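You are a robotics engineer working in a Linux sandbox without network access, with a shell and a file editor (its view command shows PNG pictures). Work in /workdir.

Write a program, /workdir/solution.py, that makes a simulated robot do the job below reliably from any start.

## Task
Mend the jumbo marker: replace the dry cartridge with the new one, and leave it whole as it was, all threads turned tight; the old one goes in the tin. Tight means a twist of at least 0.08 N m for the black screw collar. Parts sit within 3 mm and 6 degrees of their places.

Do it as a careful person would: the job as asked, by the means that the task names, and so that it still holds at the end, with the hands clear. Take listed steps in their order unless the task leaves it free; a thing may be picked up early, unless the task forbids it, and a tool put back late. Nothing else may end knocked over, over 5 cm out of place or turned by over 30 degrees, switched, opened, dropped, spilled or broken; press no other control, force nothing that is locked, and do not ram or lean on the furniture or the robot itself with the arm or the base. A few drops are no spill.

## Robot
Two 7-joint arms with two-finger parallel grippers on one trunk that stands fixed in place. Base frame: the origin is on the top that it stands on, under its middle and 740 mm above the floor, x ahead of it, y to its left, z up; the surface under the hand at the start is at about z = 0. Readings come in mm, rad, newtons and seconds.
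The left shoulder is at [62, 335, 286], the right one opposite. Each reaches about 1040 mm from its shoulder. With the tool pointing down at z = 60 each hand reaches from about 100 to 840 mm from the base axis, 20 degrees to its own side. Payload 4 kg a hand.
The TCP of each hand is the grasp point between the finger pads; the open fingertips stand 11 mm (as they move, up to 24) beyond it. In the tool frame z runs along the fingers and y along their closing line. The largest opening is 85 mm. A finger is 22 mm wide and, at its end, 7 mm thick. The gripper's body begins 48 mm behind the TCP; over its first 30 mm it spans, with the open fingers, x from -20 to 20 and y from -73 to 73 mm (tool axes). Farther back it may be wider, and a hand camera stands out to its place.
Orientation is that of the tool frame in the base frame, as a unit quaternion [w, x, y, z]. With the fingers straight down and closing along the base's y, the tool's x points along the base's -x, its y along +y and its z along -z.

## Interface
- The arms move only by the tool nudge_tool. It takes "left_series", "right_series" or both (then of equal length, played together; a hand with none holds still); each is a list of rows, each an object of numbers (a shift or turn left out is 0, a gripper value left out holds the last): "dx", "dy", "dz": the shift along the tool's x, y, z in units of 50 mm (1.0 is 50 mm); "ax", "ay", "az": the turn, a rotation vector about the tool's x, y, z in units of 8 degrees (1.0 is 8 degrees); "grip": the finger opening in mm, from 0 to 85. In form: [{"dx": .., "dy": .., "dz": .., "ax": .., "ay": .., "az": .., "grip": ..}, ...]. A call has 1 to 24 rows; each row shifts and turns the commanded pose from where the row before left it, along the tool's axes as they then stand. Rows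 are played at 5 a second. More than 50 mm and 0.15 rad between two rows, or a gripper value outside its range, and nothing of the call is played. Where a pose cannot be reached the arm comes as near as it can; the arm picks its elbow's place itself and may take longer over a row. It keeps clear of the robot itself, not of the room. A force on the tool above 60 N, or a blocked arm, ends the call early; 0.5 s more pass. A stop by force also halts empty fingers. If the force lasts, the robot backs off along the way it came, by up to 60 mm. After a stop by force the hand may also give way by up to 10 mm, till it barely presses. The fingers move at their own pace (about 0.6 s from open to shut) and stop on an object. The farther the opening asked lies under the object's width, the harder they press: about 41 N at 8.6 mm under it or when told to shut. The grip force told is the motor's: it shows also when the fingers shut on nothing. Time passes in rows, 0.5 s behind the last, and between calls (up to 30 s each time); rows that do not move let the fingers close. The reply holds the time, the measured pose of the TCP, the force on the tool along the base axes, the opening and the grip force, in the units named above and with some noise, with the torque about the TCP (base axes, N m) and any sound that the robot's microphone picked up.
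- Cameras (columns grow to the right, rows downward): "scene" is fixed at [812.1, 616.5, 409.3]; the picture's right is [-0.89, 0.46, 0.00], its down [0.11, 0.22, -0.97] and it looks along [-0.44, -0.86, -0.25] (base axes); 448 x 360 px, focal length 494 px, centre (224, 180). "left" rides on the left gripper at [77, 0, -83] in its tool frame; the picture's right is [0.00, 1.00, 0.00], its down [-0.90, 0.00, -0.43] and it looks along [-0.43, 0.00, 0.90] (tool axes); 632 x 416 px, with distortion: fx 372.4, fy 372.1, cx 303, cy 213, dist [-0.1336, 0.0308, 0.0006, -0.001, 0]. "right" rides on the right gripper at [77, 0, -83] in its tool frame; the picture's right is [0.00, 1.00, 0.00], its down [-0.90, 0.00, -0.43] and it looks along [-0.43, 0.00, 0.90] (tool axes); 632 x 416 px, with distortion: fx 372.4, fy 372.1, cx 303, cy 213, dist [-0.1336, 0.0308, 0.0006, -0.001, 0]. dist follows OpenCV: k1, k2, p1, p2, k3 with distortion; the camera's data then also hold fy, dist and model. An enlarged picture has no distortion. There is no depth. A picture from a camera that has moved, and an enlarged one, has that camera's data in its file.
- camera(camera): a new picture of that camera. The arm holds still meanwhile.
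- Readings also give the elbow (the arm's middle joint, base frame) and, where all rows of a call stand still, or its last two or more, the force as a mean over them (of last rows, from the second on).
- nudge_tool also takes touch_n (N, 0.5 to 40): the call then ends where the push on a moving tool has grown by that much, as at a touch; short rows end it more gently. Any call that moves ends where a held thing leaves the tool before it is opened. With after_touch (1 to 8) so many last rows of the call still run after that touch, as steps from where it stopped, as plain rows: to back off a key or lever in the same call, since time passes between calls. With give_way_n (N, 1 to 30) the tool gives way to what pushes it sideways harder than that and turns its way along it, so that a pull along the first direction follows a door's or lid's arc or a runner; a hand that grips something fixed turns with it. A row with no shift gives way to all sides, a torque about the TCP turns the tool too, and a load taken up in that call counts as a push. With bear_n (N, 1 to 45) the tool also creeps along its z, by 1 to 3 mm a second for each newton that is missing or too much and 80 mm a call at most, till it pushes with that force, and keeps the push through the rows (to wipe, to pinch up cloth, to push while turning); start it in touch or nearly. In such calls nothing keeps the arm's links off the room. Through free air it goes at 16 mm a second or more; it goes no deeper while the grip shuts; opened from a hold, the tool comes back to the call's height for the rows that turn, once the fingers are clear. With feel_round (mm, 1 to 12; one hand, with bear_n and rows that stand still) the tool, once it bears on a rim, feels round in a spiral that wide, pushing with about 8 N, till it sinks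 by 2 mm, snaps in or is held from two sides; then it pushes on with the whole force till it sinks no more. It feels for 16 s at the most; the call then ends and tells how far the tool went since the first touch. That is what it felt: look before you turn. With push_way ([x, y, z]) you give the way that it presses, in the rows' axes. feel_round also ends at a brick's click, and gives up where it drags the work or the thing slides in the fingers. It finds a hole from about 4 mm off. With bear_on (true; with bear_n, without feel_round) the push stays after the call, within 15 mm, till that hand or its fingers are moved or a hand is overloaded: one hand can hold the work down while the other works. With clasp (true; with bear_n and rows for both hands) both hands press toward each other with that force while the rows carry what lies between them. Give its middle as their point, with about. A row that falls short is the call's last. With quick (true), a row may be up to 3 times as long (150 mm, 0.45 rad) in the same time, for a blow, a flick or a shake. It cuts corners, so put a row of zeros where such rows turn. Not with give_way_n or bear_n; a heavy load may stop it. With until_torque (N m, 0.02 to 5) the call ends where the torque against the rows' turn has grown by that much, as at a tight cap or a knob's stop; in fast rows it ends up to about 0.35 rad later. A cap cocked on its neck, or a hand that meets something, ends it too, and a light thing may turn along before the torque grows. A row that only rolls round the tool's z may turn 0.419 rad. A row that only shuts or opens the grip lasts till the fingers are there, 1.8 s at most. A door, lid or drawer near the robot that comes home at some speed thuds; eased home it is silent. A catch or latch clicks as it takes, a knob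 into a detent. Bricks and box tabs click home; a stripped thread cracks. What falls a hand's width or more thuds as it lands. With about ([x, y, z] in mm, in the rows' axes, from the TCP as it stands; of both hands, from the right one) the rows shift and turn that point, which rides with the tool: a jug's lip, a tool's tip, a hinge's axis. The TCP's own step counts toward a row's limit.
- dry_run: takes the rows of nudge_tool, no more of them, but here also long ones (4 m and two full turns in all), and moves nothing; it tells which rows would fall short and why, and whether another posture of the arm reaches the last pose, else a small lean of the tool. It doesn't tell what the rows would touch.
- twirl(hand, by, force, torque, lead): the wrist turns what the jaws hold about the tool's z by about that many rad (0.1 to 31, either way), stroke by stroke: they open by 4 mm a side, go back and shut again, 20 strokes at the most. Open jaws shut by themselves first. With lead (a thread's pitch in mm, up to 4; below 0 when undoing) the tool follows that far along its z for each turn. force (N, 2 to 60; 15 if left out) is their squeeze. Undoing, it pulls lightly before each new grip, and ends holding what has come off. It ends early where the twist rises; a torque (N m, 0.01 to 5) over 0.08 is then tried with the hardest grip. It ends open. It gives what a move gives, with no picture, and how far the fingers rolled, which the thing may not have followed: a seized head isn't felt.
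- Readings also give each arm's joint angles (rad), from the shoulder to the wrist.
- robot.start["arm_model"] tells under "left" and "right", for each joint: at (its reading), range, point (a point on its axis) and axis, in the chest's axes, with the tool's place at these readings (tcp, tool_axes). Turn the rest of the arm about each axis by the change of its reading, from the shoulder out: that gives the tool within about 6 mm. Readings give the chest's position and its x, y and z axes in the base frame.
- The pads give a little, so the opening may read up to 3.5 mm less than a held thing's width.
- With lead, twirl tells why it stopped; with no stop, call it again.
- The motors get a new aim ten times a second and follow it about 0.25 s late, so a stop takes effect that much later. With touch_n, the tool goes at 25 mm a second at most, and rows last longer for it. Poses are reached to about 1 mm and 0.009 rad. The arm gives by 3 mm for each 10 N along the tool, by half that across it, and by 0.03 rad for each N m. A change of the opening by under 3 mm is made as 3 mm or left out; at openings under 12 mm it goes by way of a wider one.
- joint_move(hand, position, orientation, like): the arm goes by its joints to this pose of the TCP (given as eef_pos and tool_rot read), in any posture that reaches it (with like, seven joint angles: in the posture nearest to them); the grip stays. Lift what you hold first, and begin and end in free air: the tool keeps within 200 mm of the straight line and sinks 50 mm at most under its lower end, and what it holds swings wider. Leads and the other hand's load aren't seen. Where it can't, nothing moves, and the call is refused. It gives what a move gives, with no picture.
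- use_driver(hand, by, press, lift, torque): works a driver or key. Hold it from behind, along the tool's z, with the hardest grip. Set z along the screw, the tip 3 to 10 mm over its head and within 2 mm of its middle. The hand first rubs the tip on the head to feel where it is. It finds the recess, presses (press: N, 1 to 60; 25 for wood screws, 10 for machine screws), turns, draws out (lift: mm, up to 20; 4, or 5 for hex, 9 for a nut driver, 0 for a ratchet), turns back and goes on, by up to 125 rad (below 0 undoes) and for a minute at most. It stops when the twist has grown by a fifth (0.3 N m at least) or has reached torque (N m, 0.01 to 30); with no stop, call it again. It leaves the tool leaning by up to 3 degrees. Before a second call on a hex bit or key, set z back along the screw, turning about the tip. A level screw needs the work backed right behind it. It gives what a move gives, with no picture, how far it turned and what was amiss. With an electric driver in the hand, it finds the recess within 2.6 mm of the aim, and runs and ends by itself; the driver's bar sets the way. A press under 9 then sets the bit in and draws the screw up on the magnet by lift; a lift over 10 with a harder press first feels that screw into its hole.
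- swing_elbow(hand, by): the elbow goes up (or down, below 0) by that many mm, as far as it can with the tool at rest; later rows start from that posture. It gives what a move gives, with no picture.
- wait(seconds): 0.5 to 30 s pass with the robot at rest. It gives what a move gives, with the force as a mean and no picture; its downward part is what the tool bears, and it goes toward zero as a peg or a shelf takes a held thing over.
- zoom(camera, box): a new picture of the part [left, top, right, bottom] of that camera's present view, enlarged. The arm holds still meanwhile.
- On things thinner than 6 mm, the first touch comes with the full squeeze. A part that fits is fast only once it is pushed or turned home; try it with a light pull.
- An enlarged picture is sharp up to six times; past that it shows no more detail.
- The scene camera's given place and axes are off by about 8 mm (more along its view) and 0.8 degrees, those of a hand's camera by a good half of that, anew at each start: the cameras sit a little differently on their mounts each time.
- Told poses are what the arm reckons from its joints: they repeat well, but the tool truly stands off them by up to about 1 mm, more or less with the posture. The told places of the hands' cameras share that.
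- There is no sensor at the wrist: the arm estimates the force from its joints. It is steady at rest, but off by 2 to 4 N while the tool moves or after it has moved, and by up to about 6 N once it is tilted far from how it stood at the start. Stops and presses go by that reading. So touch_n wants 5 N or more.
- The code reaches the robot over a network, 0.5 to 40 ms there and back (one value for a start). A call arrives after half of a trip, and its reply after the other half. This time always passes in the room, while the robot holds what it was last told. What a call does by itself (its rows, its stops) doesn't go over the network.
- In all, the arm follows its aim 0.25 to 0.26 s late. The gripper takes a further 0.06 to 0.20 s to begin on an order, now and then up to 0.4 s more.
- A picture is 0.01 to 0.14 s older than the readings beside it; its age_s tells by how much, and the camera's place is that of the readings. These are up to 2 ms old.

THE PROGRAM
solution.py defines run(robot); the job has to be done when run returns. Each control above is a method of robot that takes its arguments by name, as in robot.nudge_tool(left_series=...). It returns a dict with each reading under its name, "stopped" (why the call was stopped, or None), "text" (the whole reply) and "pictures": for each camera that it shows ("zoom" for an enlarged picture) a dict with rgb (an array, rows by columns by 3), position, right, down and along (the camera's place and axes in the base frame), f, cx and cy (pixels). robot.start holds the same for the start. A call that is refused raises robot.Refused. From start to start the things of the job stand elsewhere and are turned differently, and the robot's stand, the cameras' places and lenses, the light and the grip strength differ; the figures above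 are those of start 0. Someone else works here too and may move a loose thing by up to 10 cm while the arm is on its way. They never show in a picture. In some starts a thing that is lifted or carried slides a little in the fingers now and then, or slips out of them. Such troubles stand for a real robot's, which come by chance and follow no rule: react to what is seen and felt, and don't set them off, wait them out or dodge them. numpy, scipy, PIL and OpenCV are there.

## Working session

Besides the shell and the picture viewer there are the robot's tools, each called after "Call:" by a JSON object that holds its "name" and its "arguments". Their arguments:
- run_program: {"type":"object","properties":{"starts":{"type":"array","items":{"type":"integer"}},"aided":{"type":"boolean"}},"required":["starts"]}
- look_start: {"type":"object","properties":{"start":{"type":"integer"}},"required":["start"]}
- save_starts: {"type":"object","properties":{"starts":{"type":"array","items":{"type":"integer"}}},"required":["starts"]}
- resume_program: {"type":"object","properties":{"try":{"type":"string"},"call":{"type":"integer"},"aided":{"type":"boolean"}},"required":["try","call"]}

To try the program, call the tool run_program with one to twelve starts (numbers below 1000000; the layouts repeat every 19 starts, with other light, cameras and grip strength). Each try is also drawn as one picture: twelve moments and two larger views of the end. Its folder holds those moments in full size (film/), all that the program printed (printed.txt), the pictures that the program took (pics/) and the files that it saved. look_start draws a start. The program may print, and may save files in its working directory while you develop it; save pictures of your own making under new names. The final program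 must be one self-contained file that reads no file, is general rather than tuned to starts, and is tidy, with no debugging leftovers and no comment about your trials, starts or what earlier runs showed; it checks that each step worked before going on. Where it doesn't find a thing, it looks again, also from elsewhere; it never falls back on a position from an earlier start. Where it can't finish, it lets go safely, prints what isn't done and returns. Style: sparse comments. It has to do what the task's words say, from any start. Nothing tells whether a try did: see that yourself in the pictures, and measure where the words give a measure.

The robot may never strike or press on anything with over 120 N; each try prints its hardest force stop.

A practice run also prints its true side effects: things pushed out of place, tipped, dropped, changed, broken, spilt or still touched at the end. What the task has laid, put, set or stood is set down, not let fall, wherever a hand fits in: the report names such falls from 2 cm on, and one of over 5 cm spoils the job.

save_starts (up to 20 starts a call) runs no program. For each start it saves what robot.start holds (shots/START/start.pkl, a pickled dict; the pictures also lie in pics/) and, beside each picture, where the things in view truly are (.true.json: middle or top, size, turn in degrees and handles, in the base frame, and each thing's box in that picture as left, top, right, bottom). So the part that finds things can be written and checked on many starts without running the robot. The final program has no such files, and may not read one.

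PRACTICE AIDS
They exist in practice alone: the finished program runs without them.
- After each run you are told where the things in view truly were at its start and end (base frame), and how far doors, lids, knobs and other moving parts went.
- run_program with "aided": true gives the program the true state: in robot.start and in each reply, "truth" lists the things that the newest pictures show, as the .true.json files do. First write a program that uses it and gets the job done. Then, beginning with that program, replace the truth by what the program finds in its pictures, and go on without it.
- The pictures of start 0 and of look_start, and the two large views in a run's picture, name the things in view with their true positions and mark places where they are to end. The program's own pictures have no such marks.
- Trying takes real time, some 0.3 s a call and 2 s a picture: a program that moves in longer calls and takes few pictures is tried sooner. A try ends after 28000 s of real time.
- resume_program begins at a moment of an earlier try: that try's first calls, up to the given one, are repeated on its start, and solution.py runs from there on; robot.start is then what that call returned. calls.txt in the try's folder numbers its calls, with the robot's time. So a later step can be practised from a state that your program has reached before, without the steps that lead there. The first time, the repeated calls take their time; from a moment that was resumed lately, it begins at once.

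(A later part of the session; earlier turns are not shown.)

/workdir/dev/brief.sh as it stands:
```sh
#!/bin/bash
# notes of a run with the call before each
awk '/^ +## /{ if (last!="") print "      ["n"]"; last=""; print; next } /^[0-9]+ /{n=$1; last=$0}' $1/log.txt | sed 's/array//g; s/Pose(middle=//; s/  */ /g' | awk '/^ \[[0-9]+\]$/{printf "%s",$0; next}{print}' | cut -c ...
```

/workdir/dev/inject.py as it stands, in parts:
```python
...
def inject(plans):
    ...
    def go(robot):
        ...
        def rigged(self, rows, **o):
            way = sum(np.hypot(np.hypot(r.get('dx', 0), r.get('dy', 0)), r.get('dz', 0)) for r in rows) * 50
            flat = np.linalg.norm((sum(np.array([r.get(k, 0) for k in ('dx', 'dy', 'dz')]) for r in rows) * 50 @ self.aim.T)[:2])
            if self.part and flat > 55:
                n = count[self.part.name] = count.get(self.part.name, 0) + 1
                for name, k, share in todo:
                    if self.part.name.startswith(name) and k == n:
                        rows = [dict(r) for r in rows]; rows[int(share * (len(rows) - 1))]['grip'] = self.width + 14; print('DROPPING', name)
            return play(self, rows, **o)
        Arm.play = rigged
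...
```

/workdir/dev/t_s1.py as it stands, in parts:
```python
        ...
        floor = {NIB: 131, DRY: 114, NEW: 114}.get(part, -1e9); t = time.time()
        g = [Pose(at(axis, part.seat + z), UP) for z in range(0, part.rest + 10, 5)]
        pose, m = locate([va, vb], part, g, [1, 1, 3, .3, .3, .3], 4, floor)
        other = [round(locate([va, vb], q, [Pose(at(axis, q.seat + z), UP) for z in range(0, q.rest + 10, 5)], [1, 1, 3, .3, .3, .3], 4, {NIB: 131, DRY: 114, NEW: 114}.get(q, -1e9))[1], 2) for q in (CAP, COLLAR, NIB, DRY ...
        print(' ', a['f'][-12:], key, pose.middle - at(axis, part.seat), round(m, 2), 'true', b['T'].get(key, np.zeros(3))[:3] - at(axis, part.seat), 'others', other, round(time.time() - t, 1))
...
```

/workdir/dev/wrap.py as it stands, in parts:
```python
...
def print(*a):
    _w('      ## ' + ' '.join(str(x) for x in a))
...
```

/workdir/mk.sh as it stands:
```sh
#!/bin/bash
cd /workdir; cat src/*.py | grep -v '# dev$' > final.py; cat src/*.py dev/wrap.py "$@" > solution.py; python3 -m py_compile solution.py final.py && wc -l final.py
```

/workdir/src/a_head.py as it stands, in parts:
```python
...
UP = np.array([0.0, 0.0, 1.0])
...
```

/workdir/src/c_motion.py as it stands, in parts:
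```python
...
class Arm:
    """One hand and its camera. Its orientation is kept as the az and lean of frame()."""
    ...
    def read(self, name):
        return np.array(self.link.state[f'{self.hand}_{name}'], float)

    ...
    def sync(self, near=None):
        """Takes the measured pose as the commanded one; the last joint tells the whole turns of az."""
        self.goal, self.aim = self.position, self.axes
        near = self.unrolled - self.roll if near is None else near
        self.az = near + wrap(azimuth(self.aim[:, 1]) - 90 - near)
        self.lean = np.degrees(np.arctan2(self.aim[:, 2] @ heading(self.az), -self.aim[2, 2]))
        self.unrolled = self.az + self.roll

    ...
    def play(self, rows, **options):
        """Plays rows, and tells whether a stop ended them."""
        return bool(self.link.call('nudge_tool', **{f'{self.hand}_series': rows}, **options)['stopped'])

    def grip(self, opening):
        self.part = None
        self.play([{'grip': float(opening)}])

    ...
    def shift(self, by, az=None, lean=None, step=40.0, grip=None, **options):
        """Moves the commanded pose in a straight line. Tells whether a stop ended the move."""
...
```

```bash
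cd /workdir && sed -i 's/g = \[Pose(at(axis, part.seat + z), UP) for z in range(0, part.rest + 10, 5)\]/g = [Pose(at(axis, z), UP) for z in np.arange(part.seat, part.rim + part.length \/ 2 + 1, 5)]/; s/\[Pose(at(axis, q.seat + z), UP) for z in range(0, q.rest + 10, 5)\]/[Pose(at(axis, z), UP) for z in np.arange(q.seat, q.rim + q.length \/ 2 + 1, 5)]/' dev/t_s1.py && time python3 dev/t_s1.py runs/021_start22 runs/021_start30 runs/021_start5 2>&1 | cut -c1-190 | sed 's/np.float64//g'
```

```text
runs/021_start22 [429.54   0.96   0.  ]
  026_left.png CAP [1.03 0.37 0.34] 1.0 true [ 1.46 -0.96  0.  ] others [(1.0), (0.28), 0.0, (0.07), (0.07)] 0.7
  050_left.png COL [0.65 0.92 0.11] 0.44 true [ 1.46 -0.96  0.5 ] others [(0.17), (0.44), (0.69), (0.15), (0.1)] 0.9
  105_left.png NIB [1.   0.39 0.22] 0.98 true [1.46 0.04 0.  ] others [(0.26), (0.3), (0.98), (0.46), (0.33)] 0.7
runs/021_start30 [429.51  50.26   0.  ]
  030_left.png CAP [-0.99 -0.36  0.48] 1.0 true [-0.51 -0.26  0.  ] others [(1.0), (0.38), 0.0, (0.07), (0.08)] 0.7
  049_left.png COL [-0.29 -0.8  -0.11] 0.5 true [ 0.49 -1.26  0.5 ] others [(0.15), (0.5), (0.64), (0.14), (0.16)] 0.9
  102_left.png NIB [ 0.29 -0.83  0.31] 0.77 true [ 0.49 -0.26  0.  ] others [(0.12), (0.17), (0.77), (0.48), (0.3)] 0.7
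  127_left.png DRY [-0.04 -0.54  0.18] 0.79 true [ 0.49 -1.26  0.  ] others [(0.09), (0.2), (0.17), (0.79), (0.49)] 0.9
  133_left.png DRY [-0.68 -0.07 29.56] 0.84 true [-0.51 -1.26 30.  ] others [(0.12), (0.26), 0.0, (0.84), (0.58)] 0.9
  203_left.png NEW [ 0.07 -0.86  0.26] 0.84 true [ 0.49 -1.26  0.  ] others [(0.13), (0.18), (0.07), (0.25), (0.84)] 0.9
  222_left.png NIB [ 0.36 -0.48  0.47] 0.89 true [ 0.49 -0.26  0.  ] others [(0.14), (0.15), (0.89), (0.19), (0.52)] 0.7
  274_left.png COL [ 0.06 -1.19  0.32] 0.51 true [ 0.49 -2.26  0.5 ] others [(0.14), (0.51), (0.71), (0.17), (0.14)] 0.9
  304_left.png CAP [-0.12 -1.37  0.05] 1.0 true [ 0.49 -1.26  0.  ] others [(1.0), (0.31), 0.0, (0.06), (0.12)] 0.7
  311_left.png CAP [ 0.45 -1.78  0.5 ] 0.99 true [ 0.49 -2.26  0.  ] others [(0.99), (0.3), 0.0, (0.1), (0.11)] 0.7
runs/021_start5 [429.88  50.56   0.  ]
  028_left.png CAP [0.94 0.36 0.17] 1.0 true [ 1.12 -0.56  0.  ] others [(1.0), (0.37), 0.0, (0.07), (0.07)] 0.7
  054_left.png COL [ 0.64  0.5  -0.28] 0.5 true [ 1.12 -0.56  0.5 ] others [(0.21), (0.5), (0.65), (0.22), (0.11)] 0.9
  106_left.png NIB [0.87 0.4  0.15] 0.96 true [ 1.12 -0.56  0.  ] others [(0.25), (0.27), (0.96), (0.48), (0.4)] 0.7
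  129_left.png DRY [ 0.65  0.06 -0.07] 0.82 true [ 1.12 -0.56  0.  ] others [(0.25), (0.28), (0.1), (0.82), (0.71)] 0.9
  138_left.png DRY [ 0.34  0.44 31.6 ] 0.8 true [ 1.12 -0.56 31.  ] others [(0.19), (0.25), 0.0, (0.8), (0.64)] 0.9
  208_left.png NEW [ 1.2  -0.54 -0.08] 0.83 true [ 1.12 -0.56  0.  ] others [(0.2), (0.17), (0.13), (0.36), (0.83)] 0.9
  232_left.png NIB [0.62 0.32 0.14] 0.81 true [ 1.12 -0.56  0.  ] others [(0.18), (0.15), (0.81), (0.3), (0.51)] 0.7
  288_left.png COL [ 0.59 -0.03 -0.2 ] 0.49 true [ 1.12 -0.56  0.5 ] others [(0.15), (0.49), (0.7), (0.3), (0.17)] 0.9
  315_left.png CAP [ 0.96 -0.2   0.13] 1.0 true [ 1.12 -0.56  0.  ] others [(1.0), (0.3), (0.02), (0.07), (0.08)] 0.7
  322_left.png CAP [ 1.35 -1.34  0.35] 1.0 true [ 2.12 -1.56  0.  ] others [(1.0), (0.3), (0.04), (0.08), (0.09)] 0.7
real	0m19.561s
user	0m19.443s
sys	0m0.196s
```

```bash
cd /workdir && python3 - <<'EOF'
s = open('dev/inject.py').read()
s = s.replace('''                for name, k, share in todo:
                    if self.part.name.startswith(name) and k == n:
                        rows = [dict(r) for r in rows]; rows[int(share * (len(rows) - 1))]['grip'] = self.width + 14; print('DROPPING', name)
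''', '''                for name, k, share, *tilt in todo:
                    if self.part.name.startswith(name) and k == n:
                        cut = int(share * (len(rows) - 1))
                        if tilt:
                            Arm.play = play; play(self, rows[:cut + 1]); self.sync(); az = self.az
                            self.shift(UP * 0, tilt[1] if len(tilt) > 1 else az, tilt[0]); print('DROPPING tilted', name)
                            w = self.width; part = self.part; self.grip(w + 14); self.shift(UP * 0, az, 0); self.part = part; Arm.play = rigged
                            return play(self, [{'dz': 0.}])
                        rows = [dict(r) for r in rows]; rows[cut]['grip'] = self.width + 14; print('DROPPING', name)
''')
open('dev/inject.py', 'w').write(s)
EOF
cat > dev/q1.py <<'EOF'
inject(lambda key: {1: [('cap', 1, .9, -70, 90)], 2: [('collar', 1, .2)], 3: [('collar', 2, .3, -70, 90)], 4: [('nib', 2, .5)], 6: [('dry', 1, .2)], 7: [('dry', 1, .9)],
                    8: [('new', 3, .4)], 17: [('new', 3, .3, -50)], 9: [('cap', 2, .95)], 10: [('collar', 2, .8)]}.get(key, []))
EOF
./mk.sh dev/inject.py dev/q1.py
```

```text
1158 final.py
```

Call:
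{"name": "run_program", "arguments": {"starts": [1,2,3,4,6,7,8,17,9,10], "aided": true}}

```text
start 1: the program ran to its end; ended at 546 s after 366 calls; force stops 0; side effects: none; picture: runs/027_start1/film.png
truly, at the start (base frame, mm): cartridge middle [424.0, 170.0, 69.0], turned 90.0 degrees; black screw collar middle [430.0, 0.0, 122.0], turned 90.0 degrees; jumbo marker cap middle [430.0, 0.0, 150.0], turned 90.0 degrees; tin top [460.0, -210.0, 13.0], turned 90.0 degrees; jumbo marker barrel middle [430.0, 0.0, 63.0], turned 90.0 degrees; jumbo marker leaflet middle [184.0, 8.0, 133.0], turned 92.0 degrees; tin middle [460.0, -210.0, 23.0], turned 90.0 degrees; refill work board middle [460.0, 0.0, 22.0], turned 90.0 degrees
truly, at the end (base frame, mm): black screw collar middle [430.0, -1.0, 122.0], turned -2.0 degrees; jumbo marker cap middle [430.0, -1.0, 150.0], turned -62.0 degrees; dry cartridge middle [459.0, -205.0, 23.0], turned 22.0 degrees; tin top [460.0, -210.0, 13.0], turned 90.0 degrees; jumbo marker barrel middle [430.0, -1.0, 63.0], turned 89.0 degrees; tin middle [460.0, -210.0, 23.0], turned 90.0 degrees; refill work board middle [460.0, 0.0, 22.0], turned 90.0 degrees; jumbo marker leaflet middle [184.0, 8.0, 133.0], turned 92.0 degrees

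start 2: the program ran to its end; ended at 334 s after 282 calls; force stops 0; side effects: jumbo collar on the floor; picture: runs/027_start2/film.png
truly, at the start (base frame, mm): cartridge middle [474.0, 170.0, 69.0], turned 90.0 degrees; black screw collar middle [480.0, 0.0, 122.0], turned 90.0 degrees; jumbo marker cap middle [480.0, 0.0, 150.0], turned 90.0 degrees; tin top [510.0, -210.0, 13.0], turned 90.0 degrees; jumbo marker barrel middle [480.0, 0.0, 63.0], turned 90.0 degrees; tin middle [510.0, -210.0, 23.0], turned 90.0 degrees; refill work board middle [510.0, 0.0, 22.0], turned 90.0 degrees; jumbo marker leaflet middle [231.0, -30.0, 133.0], turned 88.0 degrees
truly, at the end (base frame, mm): cartridge middle [474.0, 170.0, 69.0], turned 90.0 degrees; felt nib middle [479.0, 0.0, 138.0], turned 90.0 degrees; jumbo marker cap middle [565.0, 97.0, 27.0], turned 88.0 degrees; dry cartridge middle [479.0, 0.0, 74.0], turned 90.0 degrees; tin top [510.0, -210.0, 13.0], turned 90.0 degrees; tin middle [510.0, -210.0, 23.0], turned 90.0 degrees; jumbo marker leaflet middle [231.0, -30.0, 133.0], turned 88.0 degrees; jumbo marker barrel middle [479.0, 0.0, 63.0], turned 90.0 degrees; refill work board middle [510.0, 0.0, 22.0], turned 90.0 degrees

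start 3: the program ran to its end; ended at 563 s after 513 calls; force stops 0; side effects: jumbo collar on the floor; picture: runs/027_start3/film.png
truly, at the start (base frame, mm): cartridge middle [424.0, 170.0, 69.0], turned 90.0 degrees; black screw collar middle [430.0, 0.0, 122.0], turned 90.0 degrees; jumbo marker cap middle [430.0, 0.0, 150.0], turned 90.0 degrees; tin top [460.0, -210.0, 13.0], turned 90.0 degrees; jumbo marker barrel middle [430.0, 0.0, 63.0], turned 90.0 degrees; refill work board middle [460.0, 0.0, 22.0], turned 90.0 degrees; jumbo marker leaflet middle [178.0, -26.0, 133.0], turned 93.0 degrees; tin middle [460.0, -210.0, 23.0], turned 90.0 degrees
truly, at the end (base frame, mm): cartridge middle [430.0, -1.0, 74.0], turned 91.0 degrees; felt nib middle [430.0, -1.0, 138.0], turned 90.0 degrees; jumbo marker cap middle [502.0, 71.0, 27.0], turned 90.0 degrees; dry cartridge middle [460.0, -212.0, 23.0], turned 22.0 degrees; tin top [460.0, -210.0, 13.0], turned 90.0 degrees; tin middle [460.0, -210.0, 23.0], turned 90.0 degrees; jumbo marker leaflet middle [178.0, -26.0, 133.0], turned 93.0 degrees; jumbo marker barrel middle [430.0, 0.0, 63.0], turned 90.0 degrees; refill work board middle [460.0, 0.0, 22.0], turned 90.0 degrees

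start 4: the program ran to its end; ended at 592 s after 411 calls; force stops 0; side effects: none; picture: runs/027_start4/film.png
truly, at the start (base frame, mm): cartridge middle [424.0, 170.0, 69.0], turned 90.0 degrees; black screw collar middle [430.0, 0.0, 122.0], turned 90.0 degrees; jumbo marker cap middle [430.0, 0.0, 150.0], turned 90.0 degrees; tin top [460.0, -210.0, 13.0], turned 90.0 degrees; jumbo marker leaflet middle [175.0, -43.0, 133.0], turned 87.0 degrees; jumbo marker barrel middle [430.0, 0.0, 63.0], turned 90.0 degrees; tin middle [460.0, -210.0, 23.0], turned 90.0 degrees; refill work board middle [460.0, 0.0, 22.0], turned 90.0 degrees
truly, at the end (base frame, mm): cartridge middle [431.0, -1.0, 74.0], turned 90.0 degrees; felt nib middle [431.0, -1.0, 138.0], turned 125.0 degrees; black screw collar middle [431.0, -1.0, 122.0], turned -151.0 degrees; jumbo marker cap middle [431.0, -1.0, 150.0], turned 90.0 degrees; dry cartridge middle [460.0, -206.0, 23.0], turned 18.0 degrees; tin top [461.0, -210.0, 13.0], turned 90.0 degrees; jumbo marker barrel middle [431.0, -1.0, 63.0], turned 90.0 degrees; tin middle [461.0, -210.0, 23.0], turned 90.0 degrees; refill work board middle [460.0, 0.0, 22.0], turned 90.0 degrees; jumbo marker leaflet middle [175.0, -43.0, 133.0], turned 87.0 degrees

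start 6: the program ran to its end; ended at 228 s after 148 calls; force stops 1, the hardest at 91 N; side effects: dry cartridge was dropped, not set down; picture: runs/027_start6/film.png
truly, at the start (base frame, mm): cartridge middle [424.0, 220.0, 69.0], turned 90.0 degrees; black screw collar middle [430.0, 50.0, 122.0], turned 90.0 degrees; jumbo marker cap middle [430.0, 50.0, 150.0], turned 90.0 degrees; tin top [460.0, -160.0, 13.0], turned 90.0 degrees; tin middle [460.0, -160.0, 23.0], turned 90.0 degrees; jumbo marker barrel middle [430.0, 50.0, 63.0], turned 90.0 degrees; jumbo marker leaflet middle [180.0, 9.0, 133.0], turned 87.0 degrees; refill work board middle [460.0, 50.0, 22.0], turned 90.0 degrees
truly, at the end (base frame, mm): cartridge middle [424.0, 220.0, 69.0], turned 90.0 degrees; felt nib middle [476.0, 220.0, 37.0], turned 90.0 degrees; black screw collar middle [555.0, 188.0, 30.0], turned -150.0 degrees; jumbo marker cap middle [500.0, 130.0, 27.0], turned 90.0 degrees; dry cartridge middle [378.0, -42.0, 19.0], turned 58.0 degrees; tin top [460.0, -160.0, 13.0], turned 90.0 degrees; jumbo marker barrel middle [430.0, 50.0, 63.0], turned 90.0 degrees; refill work board middle [460.0, 50.0, 22.0], turned 90.0 degrees; jumbo marker leaflet middle [180.0, 9.0, 133.0], turned 87.0 degrees

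start 7: the program ran to its end; ended at 318 s after 259 calls; force stops 0; side effects: dry cartridge was dropped, not set down; picture: runs/027_start7/film.png
truly, at the start (base frame, mm): cartridge middle [474.0, 170.0, 69.0], turned 90.0 degrees; black screw collar middle [480.0, 0.0, 122.0], turned 90.0 degrees; jumbo marker cap middle [480.0, 0.0, 150.0], turned 90.0 degrees; tin top [510.0, -210.0, 13.0], turned 90.0 degrees; jumbo marker barrel middle [480.0, 0.0, 63.0], turned 90.0 degrees; jumbo marker leaflet middle [229.0, -17.0, 133.0], turned 88.0 degrees; refill work board middle [510.0, 0.0, 22.0], turned 90.0 degrees; tin middle [510.0, -210.0, 23.0], turned 90.0 degrees
truly, at the end (base frame, mm): cartridge middle [474.0, 170.0, 69.0], turned 90.0 degrees; felt nib middle [526.0, 170.0, 37.0], turned 90.0 degrees; black screw collar middle [606.0, 139.0, 30.0], turned -150.0 degrees; jumbo marker cap middle [552.0, 79.0, 27.0], turned 90.0 degrees; dry cartridge middle [490.0, -203.0, 23.0], turned 25.0 degrees; tin top [510.0, -210.0, 13.0], turned 90.0 degrees; tin middle [510.0, -210.0, 23.0], turned 90.0 degrees; jumbo marker barrel middle [480.0, 0.0, 63.0], turned 90.0 degrees; refill work board middle [510.0, 0.0, 22.0], turned 90.0 degrees; jumbo marker leaflet middle [229.0, -17.0, 133.0], turned 88.0 degrees

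start 8: the program ran to its end; ended at 395 s after 302 calls; force stops 0; side effects: none; picture: runs/027_start8/film.png
truly, at the start (base frame, mm): cartridge middle [424.0, 170.0, 69.0], turned 90.0 degrees; black screw collar middle [430.0, 0.0, 122.0], turned 90.0 degrees; jumbo marker cap middle [430.0, 0.0, 150.0], turned 90.0 degrees; tin top [460.0, -210.0, 13.0], turned 90.0 degrees; tin middle [460.0, -210.0, 23.0], turned 90.0 degrees; jumbo marker barrel middle [430.0, 0.0, 63.0], turned 90.0 degrees; jumbo marker leaflet middle [174.0, -28.0, 133.0], turned 88.0 degrees; refill work board middle [460.0, 0.0, 22.0], turned 90.0 degrees
truly, at the end (base frame, mm): cartridge middle [380.0, 239.0, 19.0], turned 0.0 degrees; felt nib middle [475.0, 170.0, 37.0], turned 90.0 degrees; black screw collar middle [555.0, 141.0, 30.0], turned -150.0 degrees; jumbo marker cap middle [500.0, 80.0, 27.0], turned 90.0 degrees; dry cartridge middle [458.0, -207.0, 23.0], turned 22.0 degrees; tin top [460.0, -210.0, 13.0], turned 90.0 degrees; jumbo marker barrel middle [431.0, 0.0, 63.0], turned 90.0 degrees; refill work board middle [460.0, 0.0, 22.0], turned 90.0 degrees; jumbo marker leaflet middle [161.0, -28.0, 133.0], turned 88.0 degrees

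start 17: the program ran to its end; ended at 328 s after 225 calls; force stops 0; side effects: none; picture: runs/027_start17/film.png
truly, at the start (base frame, mm): cartridge middle [491.0, 174.0, 69.0], turned 45.0 degrees; black screw collar middle [375.0, 49.0, 122.0], turned 45.0 degrees; jumbo marker cap middle [375.0, 49.0, 150.0], turned 45.0 degrees; tin top [247.0, -120.0, 13.0], turned 45.0 degrees; jumbo marker leaflet middle [273.0, 299.0, 133.0], turned 43.0 degrees; jumbo marker barrel middle [375.0, 49.0, 63.0], turned 45.0 degrees; tin middle [247.0, -120.0, 23.0], turned 45.0 degrees; refill work board middle [396.0, 28.0, 22.0], turned 45.0 degrees
truly, at the end (base frame, mm): cartridge middle [508.0, 81.0, 19.0], turned -87.0 degrees; felt nib middle [527.0, 137.0, 37.0], turned 0.0 degrees; black screw collar middle [563.0, 55.0, 30.0], turned 168.0 degrees; jumbo marker cap middle [480.0, 52.0, 27.0], turned -131.0 degrees; dry cartridge middle [248.0, -119.0, 23.0], turned -26.0 degrees; tin top [247.0, -120.0, 13.0], turned 45.0 degrees; jumbo marker barrel middle [374.0, 50.0, 63.0], turned 45.0 degrees; refill work board middle [396.0, 28.0, 22.0], turned 45.0 degrees; jumbo marker leaflet middle [273.0, 299.0, 133.0], turned 43.0 degrees; tin middle [247.0, -120.0, 23.0], turned 45.0 degrees

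start 9: the program ran to its end; ended at 574 s after 373 calls; force stops 0; side effects: none; picture: runs/027_start9/film.png
truly, at the start (base frame, mm): cartridge middle [424.0, 170.0, 69.0], turned 90.0 degrees; black screw collar middle [430.0, 0.0, 122.0], turned 90.0 degrees; jumbo marker cap middle [430.0, 0.0, 150.0], turned 90.0 degrees; tin top [460.0, -210.0, 13.0], turned 90.0 degrees; jumbo marker barrel middle [430.0, 0.0, 63.0], turned 90.0 degrees; jumbo marker leaflet middle [172.0, 25.0, 133.0], turned 92.0 degrees; tin middle [460.0, -210.0, 23.0], turned 90.0 degrees; refill work board middle [460.0, 0.0, 22.0], turned 90.0 degrees
truly, at the end (base frame, mm): felt nib middle [430.0, -1.0, 138.0], turned 91.0 degrees; black screw collar middle [430.0, -1.0, 122.0], turned -151.0 degrees; jumbo marker cap middle [547.0, 58.0, 27.0], turned 39.0 degrees; dry cartridge middle [456.0, -210.0, 23.0], turned 18.0 degrees; tin top [460.0, -210.0, 13.0], turned 90.0 degrees; jumbo marker barrel middle [430.0, -1.0, 63.0], turned 88.0 degrees; tin middle [460.0, -210.0, 23.0], turned 90.0 degrees; refill work board middle [460.0, 0.0, 22.0], turned 90.0 degrees; jumbo marker leaflet middle [172.0, 25.0, 133.0], turned 92.0 degrees

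start 10: the program ran to its end; ended at 407 s after 322 calls; force stops 0; side effects: none; picture: runs/027_start10/film.png
truly, at the start (base frame, mm): cartridge middle [424.0, 170.0, 69.0], turned 90.0 degrees; black screw collar middle [430.0, 0.0, 122.0], turned 90.0 degrees; jumbo marker cap middle [430.0, 0.0, 150.0], turned 90.0 degrees; tin top [460.0, -210.0, 13.0], turned 90.0 degrees; jumbo marker barrel middle [430.0, 0.0, 63.0], turned 90.0 degrees; refill work board middle [460.0, 0.0, 22.0], turned 90.0 degrees; jumbo marker leaflet middle [185.0, -15.0, 133.0], turned 89.0 degrees; tin middle [460.0, -210.0, 23.0], turned 90.0 degrees
truly, at the end (base frame, mm): cartridge middle [430.0, -1.0, 74.0], turned 90.0 degrees; felt nib middle [430.0, -1.0, 138.0], turned 90.0 degrees; black screw collar middle [472.0, 51.0, 30.0], turned -136.0 degrees; jumbo marker cap middle [504.0, 84.0, 27.0], turned 89.0 degrees; dry cartridge middle [461.0, -209.0, 23.0], turned 22.0 degrees; tin top [460.0, -210.0, 13.0], turned 90.0 degrees; jumbo marker barrel middle [429.0, -1.0, 63.0], turned 90.0 degrees; refill work board middle [460.0, 0.0, 22.0], turned 90.0 degrees; jumbo marker leaflet middle [185.0, -15.0, 133.0], turned 89.0 degrees; tin middle [460.0, -210.0, 23.0], turned 90.0 degrees
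```

```bash
cd /workdir; sed -n '/DROPPING/,$p' runs/027_start6/log.txt | cut -c1-330; grep -B4 DROPPING runs/027_start6/log.txt | cut -c1-200
```

```text
      ## DROPPING dry
141 nud r t219 [460.8,-161.2,221.0] az-75.0 ln0.2 F[-1.2,-0.1,1.1] Tz-0.14 w34.0 g0 oz304.8 oT-0.08  >> heard: thud   {DRY(378,-42,19,58,90)}
      ## lost dry cartridge [ 460.8 -161.2  221. ]
142 nud l t219 [428.8,50.9,305.0] az14.6 ln-0.1 F[1.0,0.3,-1.2] Tz-0.09 w45.6 g0 oz220.6 oT-0.14 
143 nud l t222 [489.8,250.2,270.6] az14.6 ln-0.1 F[0.8,-0.7,0.4] Tz0.03 w45.6 g0 oz220.5 oT-0.13 
144 nud r t223 [461.1,-161.2,299.9] az-75.0 ln0.2 F[-1.6,-1.7,1.3] Tz-0.05 w34.0 g0 oz270.4 oT0.03 
145 nud r t226 [387.2,-483.6,373.9] az-74.5 ln-27.5 F[-0.1,-1.3,0.7] Tz0.08 w34.0 g0 oz270.6 oT0.0  >> the right wrist leant on something, up to 27 N | stops so far: 1, the hardest at 91 N | stopped in row 10 (right hand): the force on the tool passed its limit at 91 N (the readings are from after the stop); the commanded pose i
      ## Stopped: the right hand did not get to [380.0, -520.0, 380.0]. Not done: lay the dry cartridge in the tin, fit the new cartridge, fit the nib, fit the collar, fit the cap.
146 nud l t227 [490.0,250.0,270.5] az14.6 ln-0.1 F[0.6,-0.7,0.3] Tz-0.02 w61.6 g0 oz373.9 oT0.09  >> the right wrist leant on something, up to 17 N | stops so far: 1, the hardest at 91 N
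147 nud r t228 [387.7,-484.7,372.4] az-74.5 ln-27.2 F[0.1,1.8,1.7] Tz0.21 w50.0 g0 oz270.4 oT-0.02  >> the right wrist leant on something, up to 16 N | stops so far: 1, the hardest at 91 N
148 nud r t228 [387.6,-483.4,374.9] az-74.1 ln-27.6 F[0.4,0.2,1.2] Tz-0.06 w50.0 g0 oz270.5 oT-0.02  >> the right wrist leant on something, up to 45 N | stops so far: 2, the hardest at 91 N | stopped in row 1 (right hand): the arm was blocked; the commanded pose is now the measured one
137 nud r t213 [430.2,46.2,197.2] az-74.9 ln-90.0 F[2.9,-1.6,2.6] Tz0.12 w19.6 g39 oz245.0 oT0.04 
138 nud l t214 [428.8,51.1,245.0] az14.6 ln-0.1 F[1.0,-0.2,-1.1] Tz0.01 w45.6 g0 oz197.1 oT0.13    {DRY(429,51,197,89,0)}
139 nud l t215 [428.6,50.7,305.7] az14.6 ln-0.1 F[1.2,0.2,-1.3] Tz-0.08 w45.6 g0 oz197.1 oT0.12 
140 nud r t216 [429.8,46.1,210.4] az-75.1 ln-89.9 F[-0.5,-1.2,2.0] Tz-0.25 w19.6 g39 oz305.0 oT-0.08    {DRY(429,51,210,89,0)}
      ## DROPPING dry
```

```bash
cd /workdir && for s in 7 9 10; do echo "== $s"; sed -n '/DROPPING/,$p' runs/027_start$s/log.txt > /tmp/l/log.txt 2>/dev/null || { mkdir -p /tmp/l; sed -n '/DROPPING/,$p' runs/027_start$s/log.txt > /tmp/l/log.txt; }; sed -n 2p /tmp/l/log.txt | cut -c1-220; dev/brief.sh /tmp/l 130 | head -40; done
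```

```text
== 7
142 nud r t223 [509.5,-203.3,220.2] az-75.3 ln0.1 F[-2.1,0.0,0.4] Tz0.01 w34.0 g0 oz301.6 oT-0.08  >> heard: thud   {DRY(490,-203,23,25,90)}
 ## DROPPING dry
 [142] ## lost dry cartridge [ 509.5 -203.3 220.2]
 [151] ## spotted dry cartridge 0.5401412 [ 517.13 -146.28 19. ] 0
 [161] ## examined ([ 511. , -140.34, 33.54]), axis=([ 1. , -0. , -0.01])) 0.3700189753320683
 ## spotted dry cartridge 0.3377839 [479.63 216.22 19. ] 84
 [169] ## examined ([467.37, 171.5 , 87.69]), axis=([-0.12, 0.03, -0.99])) 0.38181818181818183
 [173] ## spotted dry cartridge 0.2157415 [400.37 158.72 19. ] 104
 [177] ## spotted dry cartridge 0.21130991 [ 575. -106.8 19. ] 100
 [181] ## spotted dry cartridge 0.3811786 [325. 106.63 19. ] 92
 [185] ## examined ([319.73, 107.66, 11.97]), axis=([0.05, 1. , 0. ])) 0.43356643356643354
 ## votes [0.43 0.43] ([319.41, 106.98, 12.98]), axis=([0.05, 1. , 0. ])) 0.4375
 ## spotted dry cartridge 0.33821464 [512.5 191.63 19. ] 32
 [193] ## examined ([494.89, 188.39, 30.87]), axis=([-0.98, 0.07, 0.21])) 0.1831275720164609
 [197] ## spotted dry cartridge 0.58484703 [ 521.76 -140.87 19. ] 0
 [210] ## examined ([ 512.47, -140.51, 33.84]), axis=([ 1., -0., -0.])) 0.3754863813229572
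 ## spotted dry cartridge 0.5421735 [ 569.26 -238.37 19. ] 92
 [218] ## examined ([ 578.42, -240.27, 1.95]), axis=([ 0., 1., -0.])) 0.7679324894514767
 [226] ## votes [0.82 0.81] ([ 580.6 , -241.31, -1.23]), axis=([ 0., 1., -0.])) 0.40301724137931033
 [231] ## spotted dry cartridge 0.677243 [334.63 126.22 19. ] 88
 [236] ## examined ([321.63, 132.81, 9.29]), axis=([ 0.05, 1. , -0.02])) 0.43661971830985913
 ## votes [0.44 0.44] ([321.36, 132.62, 10.23]), axis=([ 0.05, 1. , -0.03])) 0.44014084507042256
 ## spotted dry cartridge 0.49162677 [ 554.63 -193.78 19. ] 92
 [243] ## examined ([ 572.3 , -183.34, 12.44]), axis=([ 0., 1., -0.])) 0.7727272727272727
 [251] ## votes [1.08 1.11] ([ 572.9 , -182.68, 11.62]), axis=([-0., -1., 0.])) 0.5545851528384279
 [255] ## Stopped: the left hand did not get to [573.0, -183.0, 210.0]. Not done: lay the dry cartridge in the tin, fit the new ca
== 9
281 nud l t470 [429.0,-1.5,209.1] az15.1 ln0.1 F[1.1,-0.5,-0.2] Tz-0.18 w43.6 g0 oz80.9 oT-0.22    {COL(430,-1,122,-151,0) CAP(504,98,27,-158,180) BAR(430,-1,63,88,0)}
 ## DROPPING cap
 [281] ## lost cap [429. -1.5 209.1]
 [285] ## sight cap [ 1.73 0.01 12.85] 0.14222222222222222
 [288] ## sight cap [-1.1 0.72 12.53] 0.12612612612612611
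 [297] ## spotted cap 0.83474964 [507. 99. 24.2] 36
 [305] ## examined ([504.27, 97.13, 29.38]), axis=([-0., 0., 1.])) 1.0
 [313] ## votes [4. 3.94] ([504.22, 97.14, 29.4 ]), axis=([-0., 0., 1.])) 1.0
 [315] ## refind cap [-0.16 -0.33 0.03] 0.9245283018867925
 [328] ## board [ 0.08 -0.2 0.08] [0.63 1. ]
 [337] ## inspect cap [-0.05 -0.27 -0.94] [1.03 0.44] 0.7054794520547946
 [343] ## inspect cap [-0.11 0.01 0.13] [ 1.74 -0.27] 0.6289592760180995
 [349] ## inspect cap [-0.04 -0.13 4.12] [0.66 0. ] 0.6513157894736842
 [356] ## inspect cap [ 0.8 0.38 -1.35] [ 0.99 -1.19] 0.6484018264840182
 [360] ## Stopped: the left hand did not get to [431.0, -1.0, 178.0]. Not done: fit the cap.
== 10
282 nud l t368 [430.6,-1.7,210.4] az14.6 ln-0.0 F[0.1,0.1,1.5] Tz0.04 w46.4 g0 oz82.0 oT0.36  >> heard: thud   {COL(472,51,30,-136,0) CAP(504,84,27,89,0)}
 ## DROPPING collar
 [282] ## lost collar [430.6 -1.7 210.4]
 [286] ## sight collar [-0.38 -3.06 -4.11] 0.20666666666666667
 [289] ## sight collar [-0.35 -2.63 -4.51] 0.1939799331103679
 [298] ## spotted collar 0.43010357 [473.6 51.3 25.3] 48
 [306] ## examined ([472.11, 50.43, 29.26]), axis=([ 0., -0., 1.])) 0.6876876876876877
 [314] ## votes [2.97 1.07] ([472.2 , 50.51, 29.2 ]), axis=([-0., -0., 1.])) 0.7177541729893778
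 [316] ## refind collar [ 0.27 -0.26 -0.02] 0.7678571428571429
 [318] ## refind collar [-0.06 -0.03 -0.02] 0.8392857142857143
 ## Stopped: the collar lies where it cannot be taken. Not done: fit the collar, fit the cap.bash: /tmp/l/log.txt: No such file or directory
```

```bash
cd /workdir && cat > dev/after.sh <<'EOF'
#!/bin/bash
mkdir -p /tmp/l; sed -n '/DROPPING\|## lost/,$p' $1/log.txt > /tmp/l/log.txt; grep -m2 -o 'thud.*' /tmp/l/log.txt | cut -c1-160; dev/brief.sh /tmp/l 130 | head -${2:-40}
EOF
chmod +x dev/after.sh; for s in 8 17; do echo "== $s"; dev/after.sh runs/027_start$s; done; echo; sed -n '/^243 /,/^257 /p' runs/027_start7/log.txt | cut -c1-300; grep -h "in tin\|## board" runs/027*/log.txt | cut -c1-150
```

```text
== 8
thud   {NEW(459,102,65,105,1)}
 ## DROPPING new
 [196] ## lost new cartridge [432.8 0.2 242.5]
 [200] ## sight new cartridge [-0. 0.53 10.11] 0.16666666666666666
 [203] ## sight new cartridge [ 0.13 0.18 10.28] 0.15432098765432098
 [212] ## spotted new cartridge 0.6826088 [484.8 134.7 19. ] 52
 [220] ## examined ([459.65, 102.71, 66.23]), axis=([ 0., 0., -1.])) 0.8814814814814815
 [229] ## votes [3.79 3.54] ([459.66, 102.69, 66.05]), axis=([ 0., 0., -1.])) 0.7603911980440098
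 [231] ## refind new cartridge [0.64 0.15 0.03] 1.0
 [233] ## refind new cartridge [-0.33 -0.07 0.03] 1.0
 [249] ## lost new cartridge [565.37 219.61 42.66]
 [256] ## spotted new cartridge 0.77649283 [567.37 221.61 19. ] 88
 [264] ## examined ([565.84, 219.98, 19.74]), axis=([ 0.01, 1. , -0. ])) 0.9190371991247265
 [272] ## votes [3.77 3.73] ([565.84, 219.71, 19.73]), axis=([ 0.01, 1. , -0. ])) 0.6824175824175824
 [274] ## refind new cartridge [ 0.23 -0.5 -0. ] 0.9203539823008849
 [287] ## board [-0.97 -0.05 0.04] [0.84 0. ]
 [291] ## Stopped: the left hand did not get to [490.0, 201.0, 270.0]. Not done: fit the new cartridge, fit the nib, fit the colla
== 17
thud   {NEW(508,78,19,-87,90) NIB(527,137,37,0,3) COL(563,55,30,168,0) CAP(480,52,27,-131,0)}
 ## DROPPING tilted new
 [191] ## lost new cartridge [497.3 114.5 262.1]
 [201] ## spotted new cartridge 0.7717742 [506.8 81.5 19. ] 4
 [209] ## examined ([508.73, 80.51, 18.44]), axis=([1. , 0.06, 0. ])) 0.8228699551569507
 [217] ## votes [3.74 3.58] ([508.42, 80.43, 18.63]), axis=([ 1. , 0.06, -0. ])) 0.6625421822272216
 [219] ## refind new cartridge [-0.15 -0.88 -0.03] 0.9363636363636364
 [221] ## refind new cartridge [ 0.04 0.35 -0.01] 0.9545454545454546
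 ## Stopped: the new cartridge lies where it cannot be taken. Not done: fit the new cartridge, fit the nib, fit the collar, fit th

243 zoo l
      ## examined Pose(middle=array([ 572.3 , -183.34,   12.44]), axis=array([ 0.,  1., -0.])) 0.7727272727272727
244 dry l
245 dry l
246 dry l
247 dry l
248 nud l t309 [535.6,-108.7,209.1] az-169.6 ln0.3 F[0.2,-1.4,0.4] Tz-0.18 w85.3 g0 oz379.6 oT-0.03 
249 nud l t311 [573.3,-73.4,208.9] az-90.2 ln-0.3 F[0.8,-0.9,-0.5] Tz-0.16 w85.3 g0 oz379.6 oT-0.03 
250 cam l
251 zoo l
      ## votes [1.08 1.11] Pose(middle=array([ 572.9 , -182.68,   11.62]), axis=array([-0., -1.,  0.])) 0.5545851528384279
252 nud l t312 [572.7,-141.5,208.2] az-90.2 ln-0.2 F[1.2,-0.2,0.8] Tz-0.09 w85.3 g0 oz379.7 oT-0.01  >> left hand out of reach, approached as far as the arm can: row 2 (row 2: joint 4 at its end (1 is at the shoulder); short by 5.0 mm and 0.0 rad)
253 nud l t313 [571.4,-146.6,207.5] az-90.2 ln0.1 F[1.0,0.5,-0.3] Tz-0.14 w85.3 g0 oz379.6 oT-0.02  >> left hand out of reach, approached as far as the arm can: row 1 (row 1: joint 4 at its end (1 is at the shoulder); short by 9.0 mm and 0.0 rad)
254 nud l t314 [570.1,-149.1,207.8] az-90.3 ln0.2 F[1.6,-0.6,-0.4] Tz-0.12 w85.3 g0 oz379.6 oT-0.01  >> left hand out of reach, approached as far as the arm can: row 1 (row 1: joint 4 at its end (1 is at the shoulder); short by 10.0 mm and 0.0 rad)
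255 nud l t315 [570.1,-151.0,207.6] az-90.2 ln0.6 F[1.9,-0.1,0.3] Tz-0.22 w85.3 g0 oz379.6 oT-0.01  >> left hand out of reach, approached as far as the arm can: row 1 (row 1: joint 4 at its end (1 is at the shoulder); short by 9.0 mm and 0.017 rad)
      ## Stopped: the left hand did not get to [573.0, -183.0, 210.0]. Not done: lay the dry cartridge in the tin, fit the new cartridge, fit the nib, fit the collar, fit the cap.
256 nud l t315 [570.0,-151.0,207.7] az-90.2 ln0.6 F[1.9,-0.1,0.2] Tz-0.22 w85.3 g0 oz379.6 oT-0.01 
257 nud l t316 [568.8,-150.6,216.3] az-90.3 ln0.7 F[1.2,-0.7,-0.3] Tz-0.08 w85.3 g0 oz379.6 oT-0.01  >> left hand out of reach, approached as far as the arm can: row 1 (row 1: joint 4 at its end (1 is at the shoulder); short by 21.0 mm and 0.0 rad)
      ## board [ 0.08 -0.03  0.07] [0.61 0.81]
      ## in tin Pose(middle=array([ 458.93, -205.41,   30.69]), axis=array([-0.38,  0.93, -0.  ])) 0.8803418803418803
      ## board [0.09 0.03 0.05] [0.85 1.  ]
      ## board [ 0.12 -0.18  0.12] [0.62 0.82]
      ## in tin Pose(middle=array([ 460.79, -209.69,   29.9 ]), axis=array([-0.37,  0.93, -0.01])) 0.8461538461538461
      ## board [-0.29 -0.1  -0.02] [0.86 1.  ]
      ## in tin Pose(middle=array([ 248.01, -120.11,   31.4 ]), axis=array([0.43, 0.9 , 0.  ])) 0.8677685950413223
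      ## board [ 0.07 -0.82  0.22] [1.   0.71]
      ## in tin Pose(middle=array([ 460.01, -212.4 ,   30.  ]), axis=array([-0.38,  0.92, -0.  ])) 0.9
      ## board [-0.16 -0.09 -0.  ] [0.87 1.  ]
      ## in tin Pose(middle=array([ 461.06, -205.98,   30.68]), axis=array([-0.3 ,  0.95, -0.  ])) 0.848
      ## board [0.2  0.19 0.05] [0.84 1.  ]
      ## board [-0.04 -0.16  0.03] [0.8 1. ]
      ## in tin Pose(middle=array([ 459.1 , -206.54,   30.57]), axis=array([-0.37,  0.93,  0.01])) 0.864406779661017
      ## board [ 0.33 -0.24 -0.06] [0.93 1.  ]
      ## board [-0.97 -0.05  0.04] [0.84 0.  ]
      ## in tin Pose(middle=array([ 455.73, -210.74,   30.09]), axis=array([-0.32,  0.95,  0.  ])) 0.8898305084745762
      ## board [ 0.05 -0.    0.03] [0.88 1.  ]
      ## board [ 0.08 -0.2   0.08] [0.63 1.  ]
```

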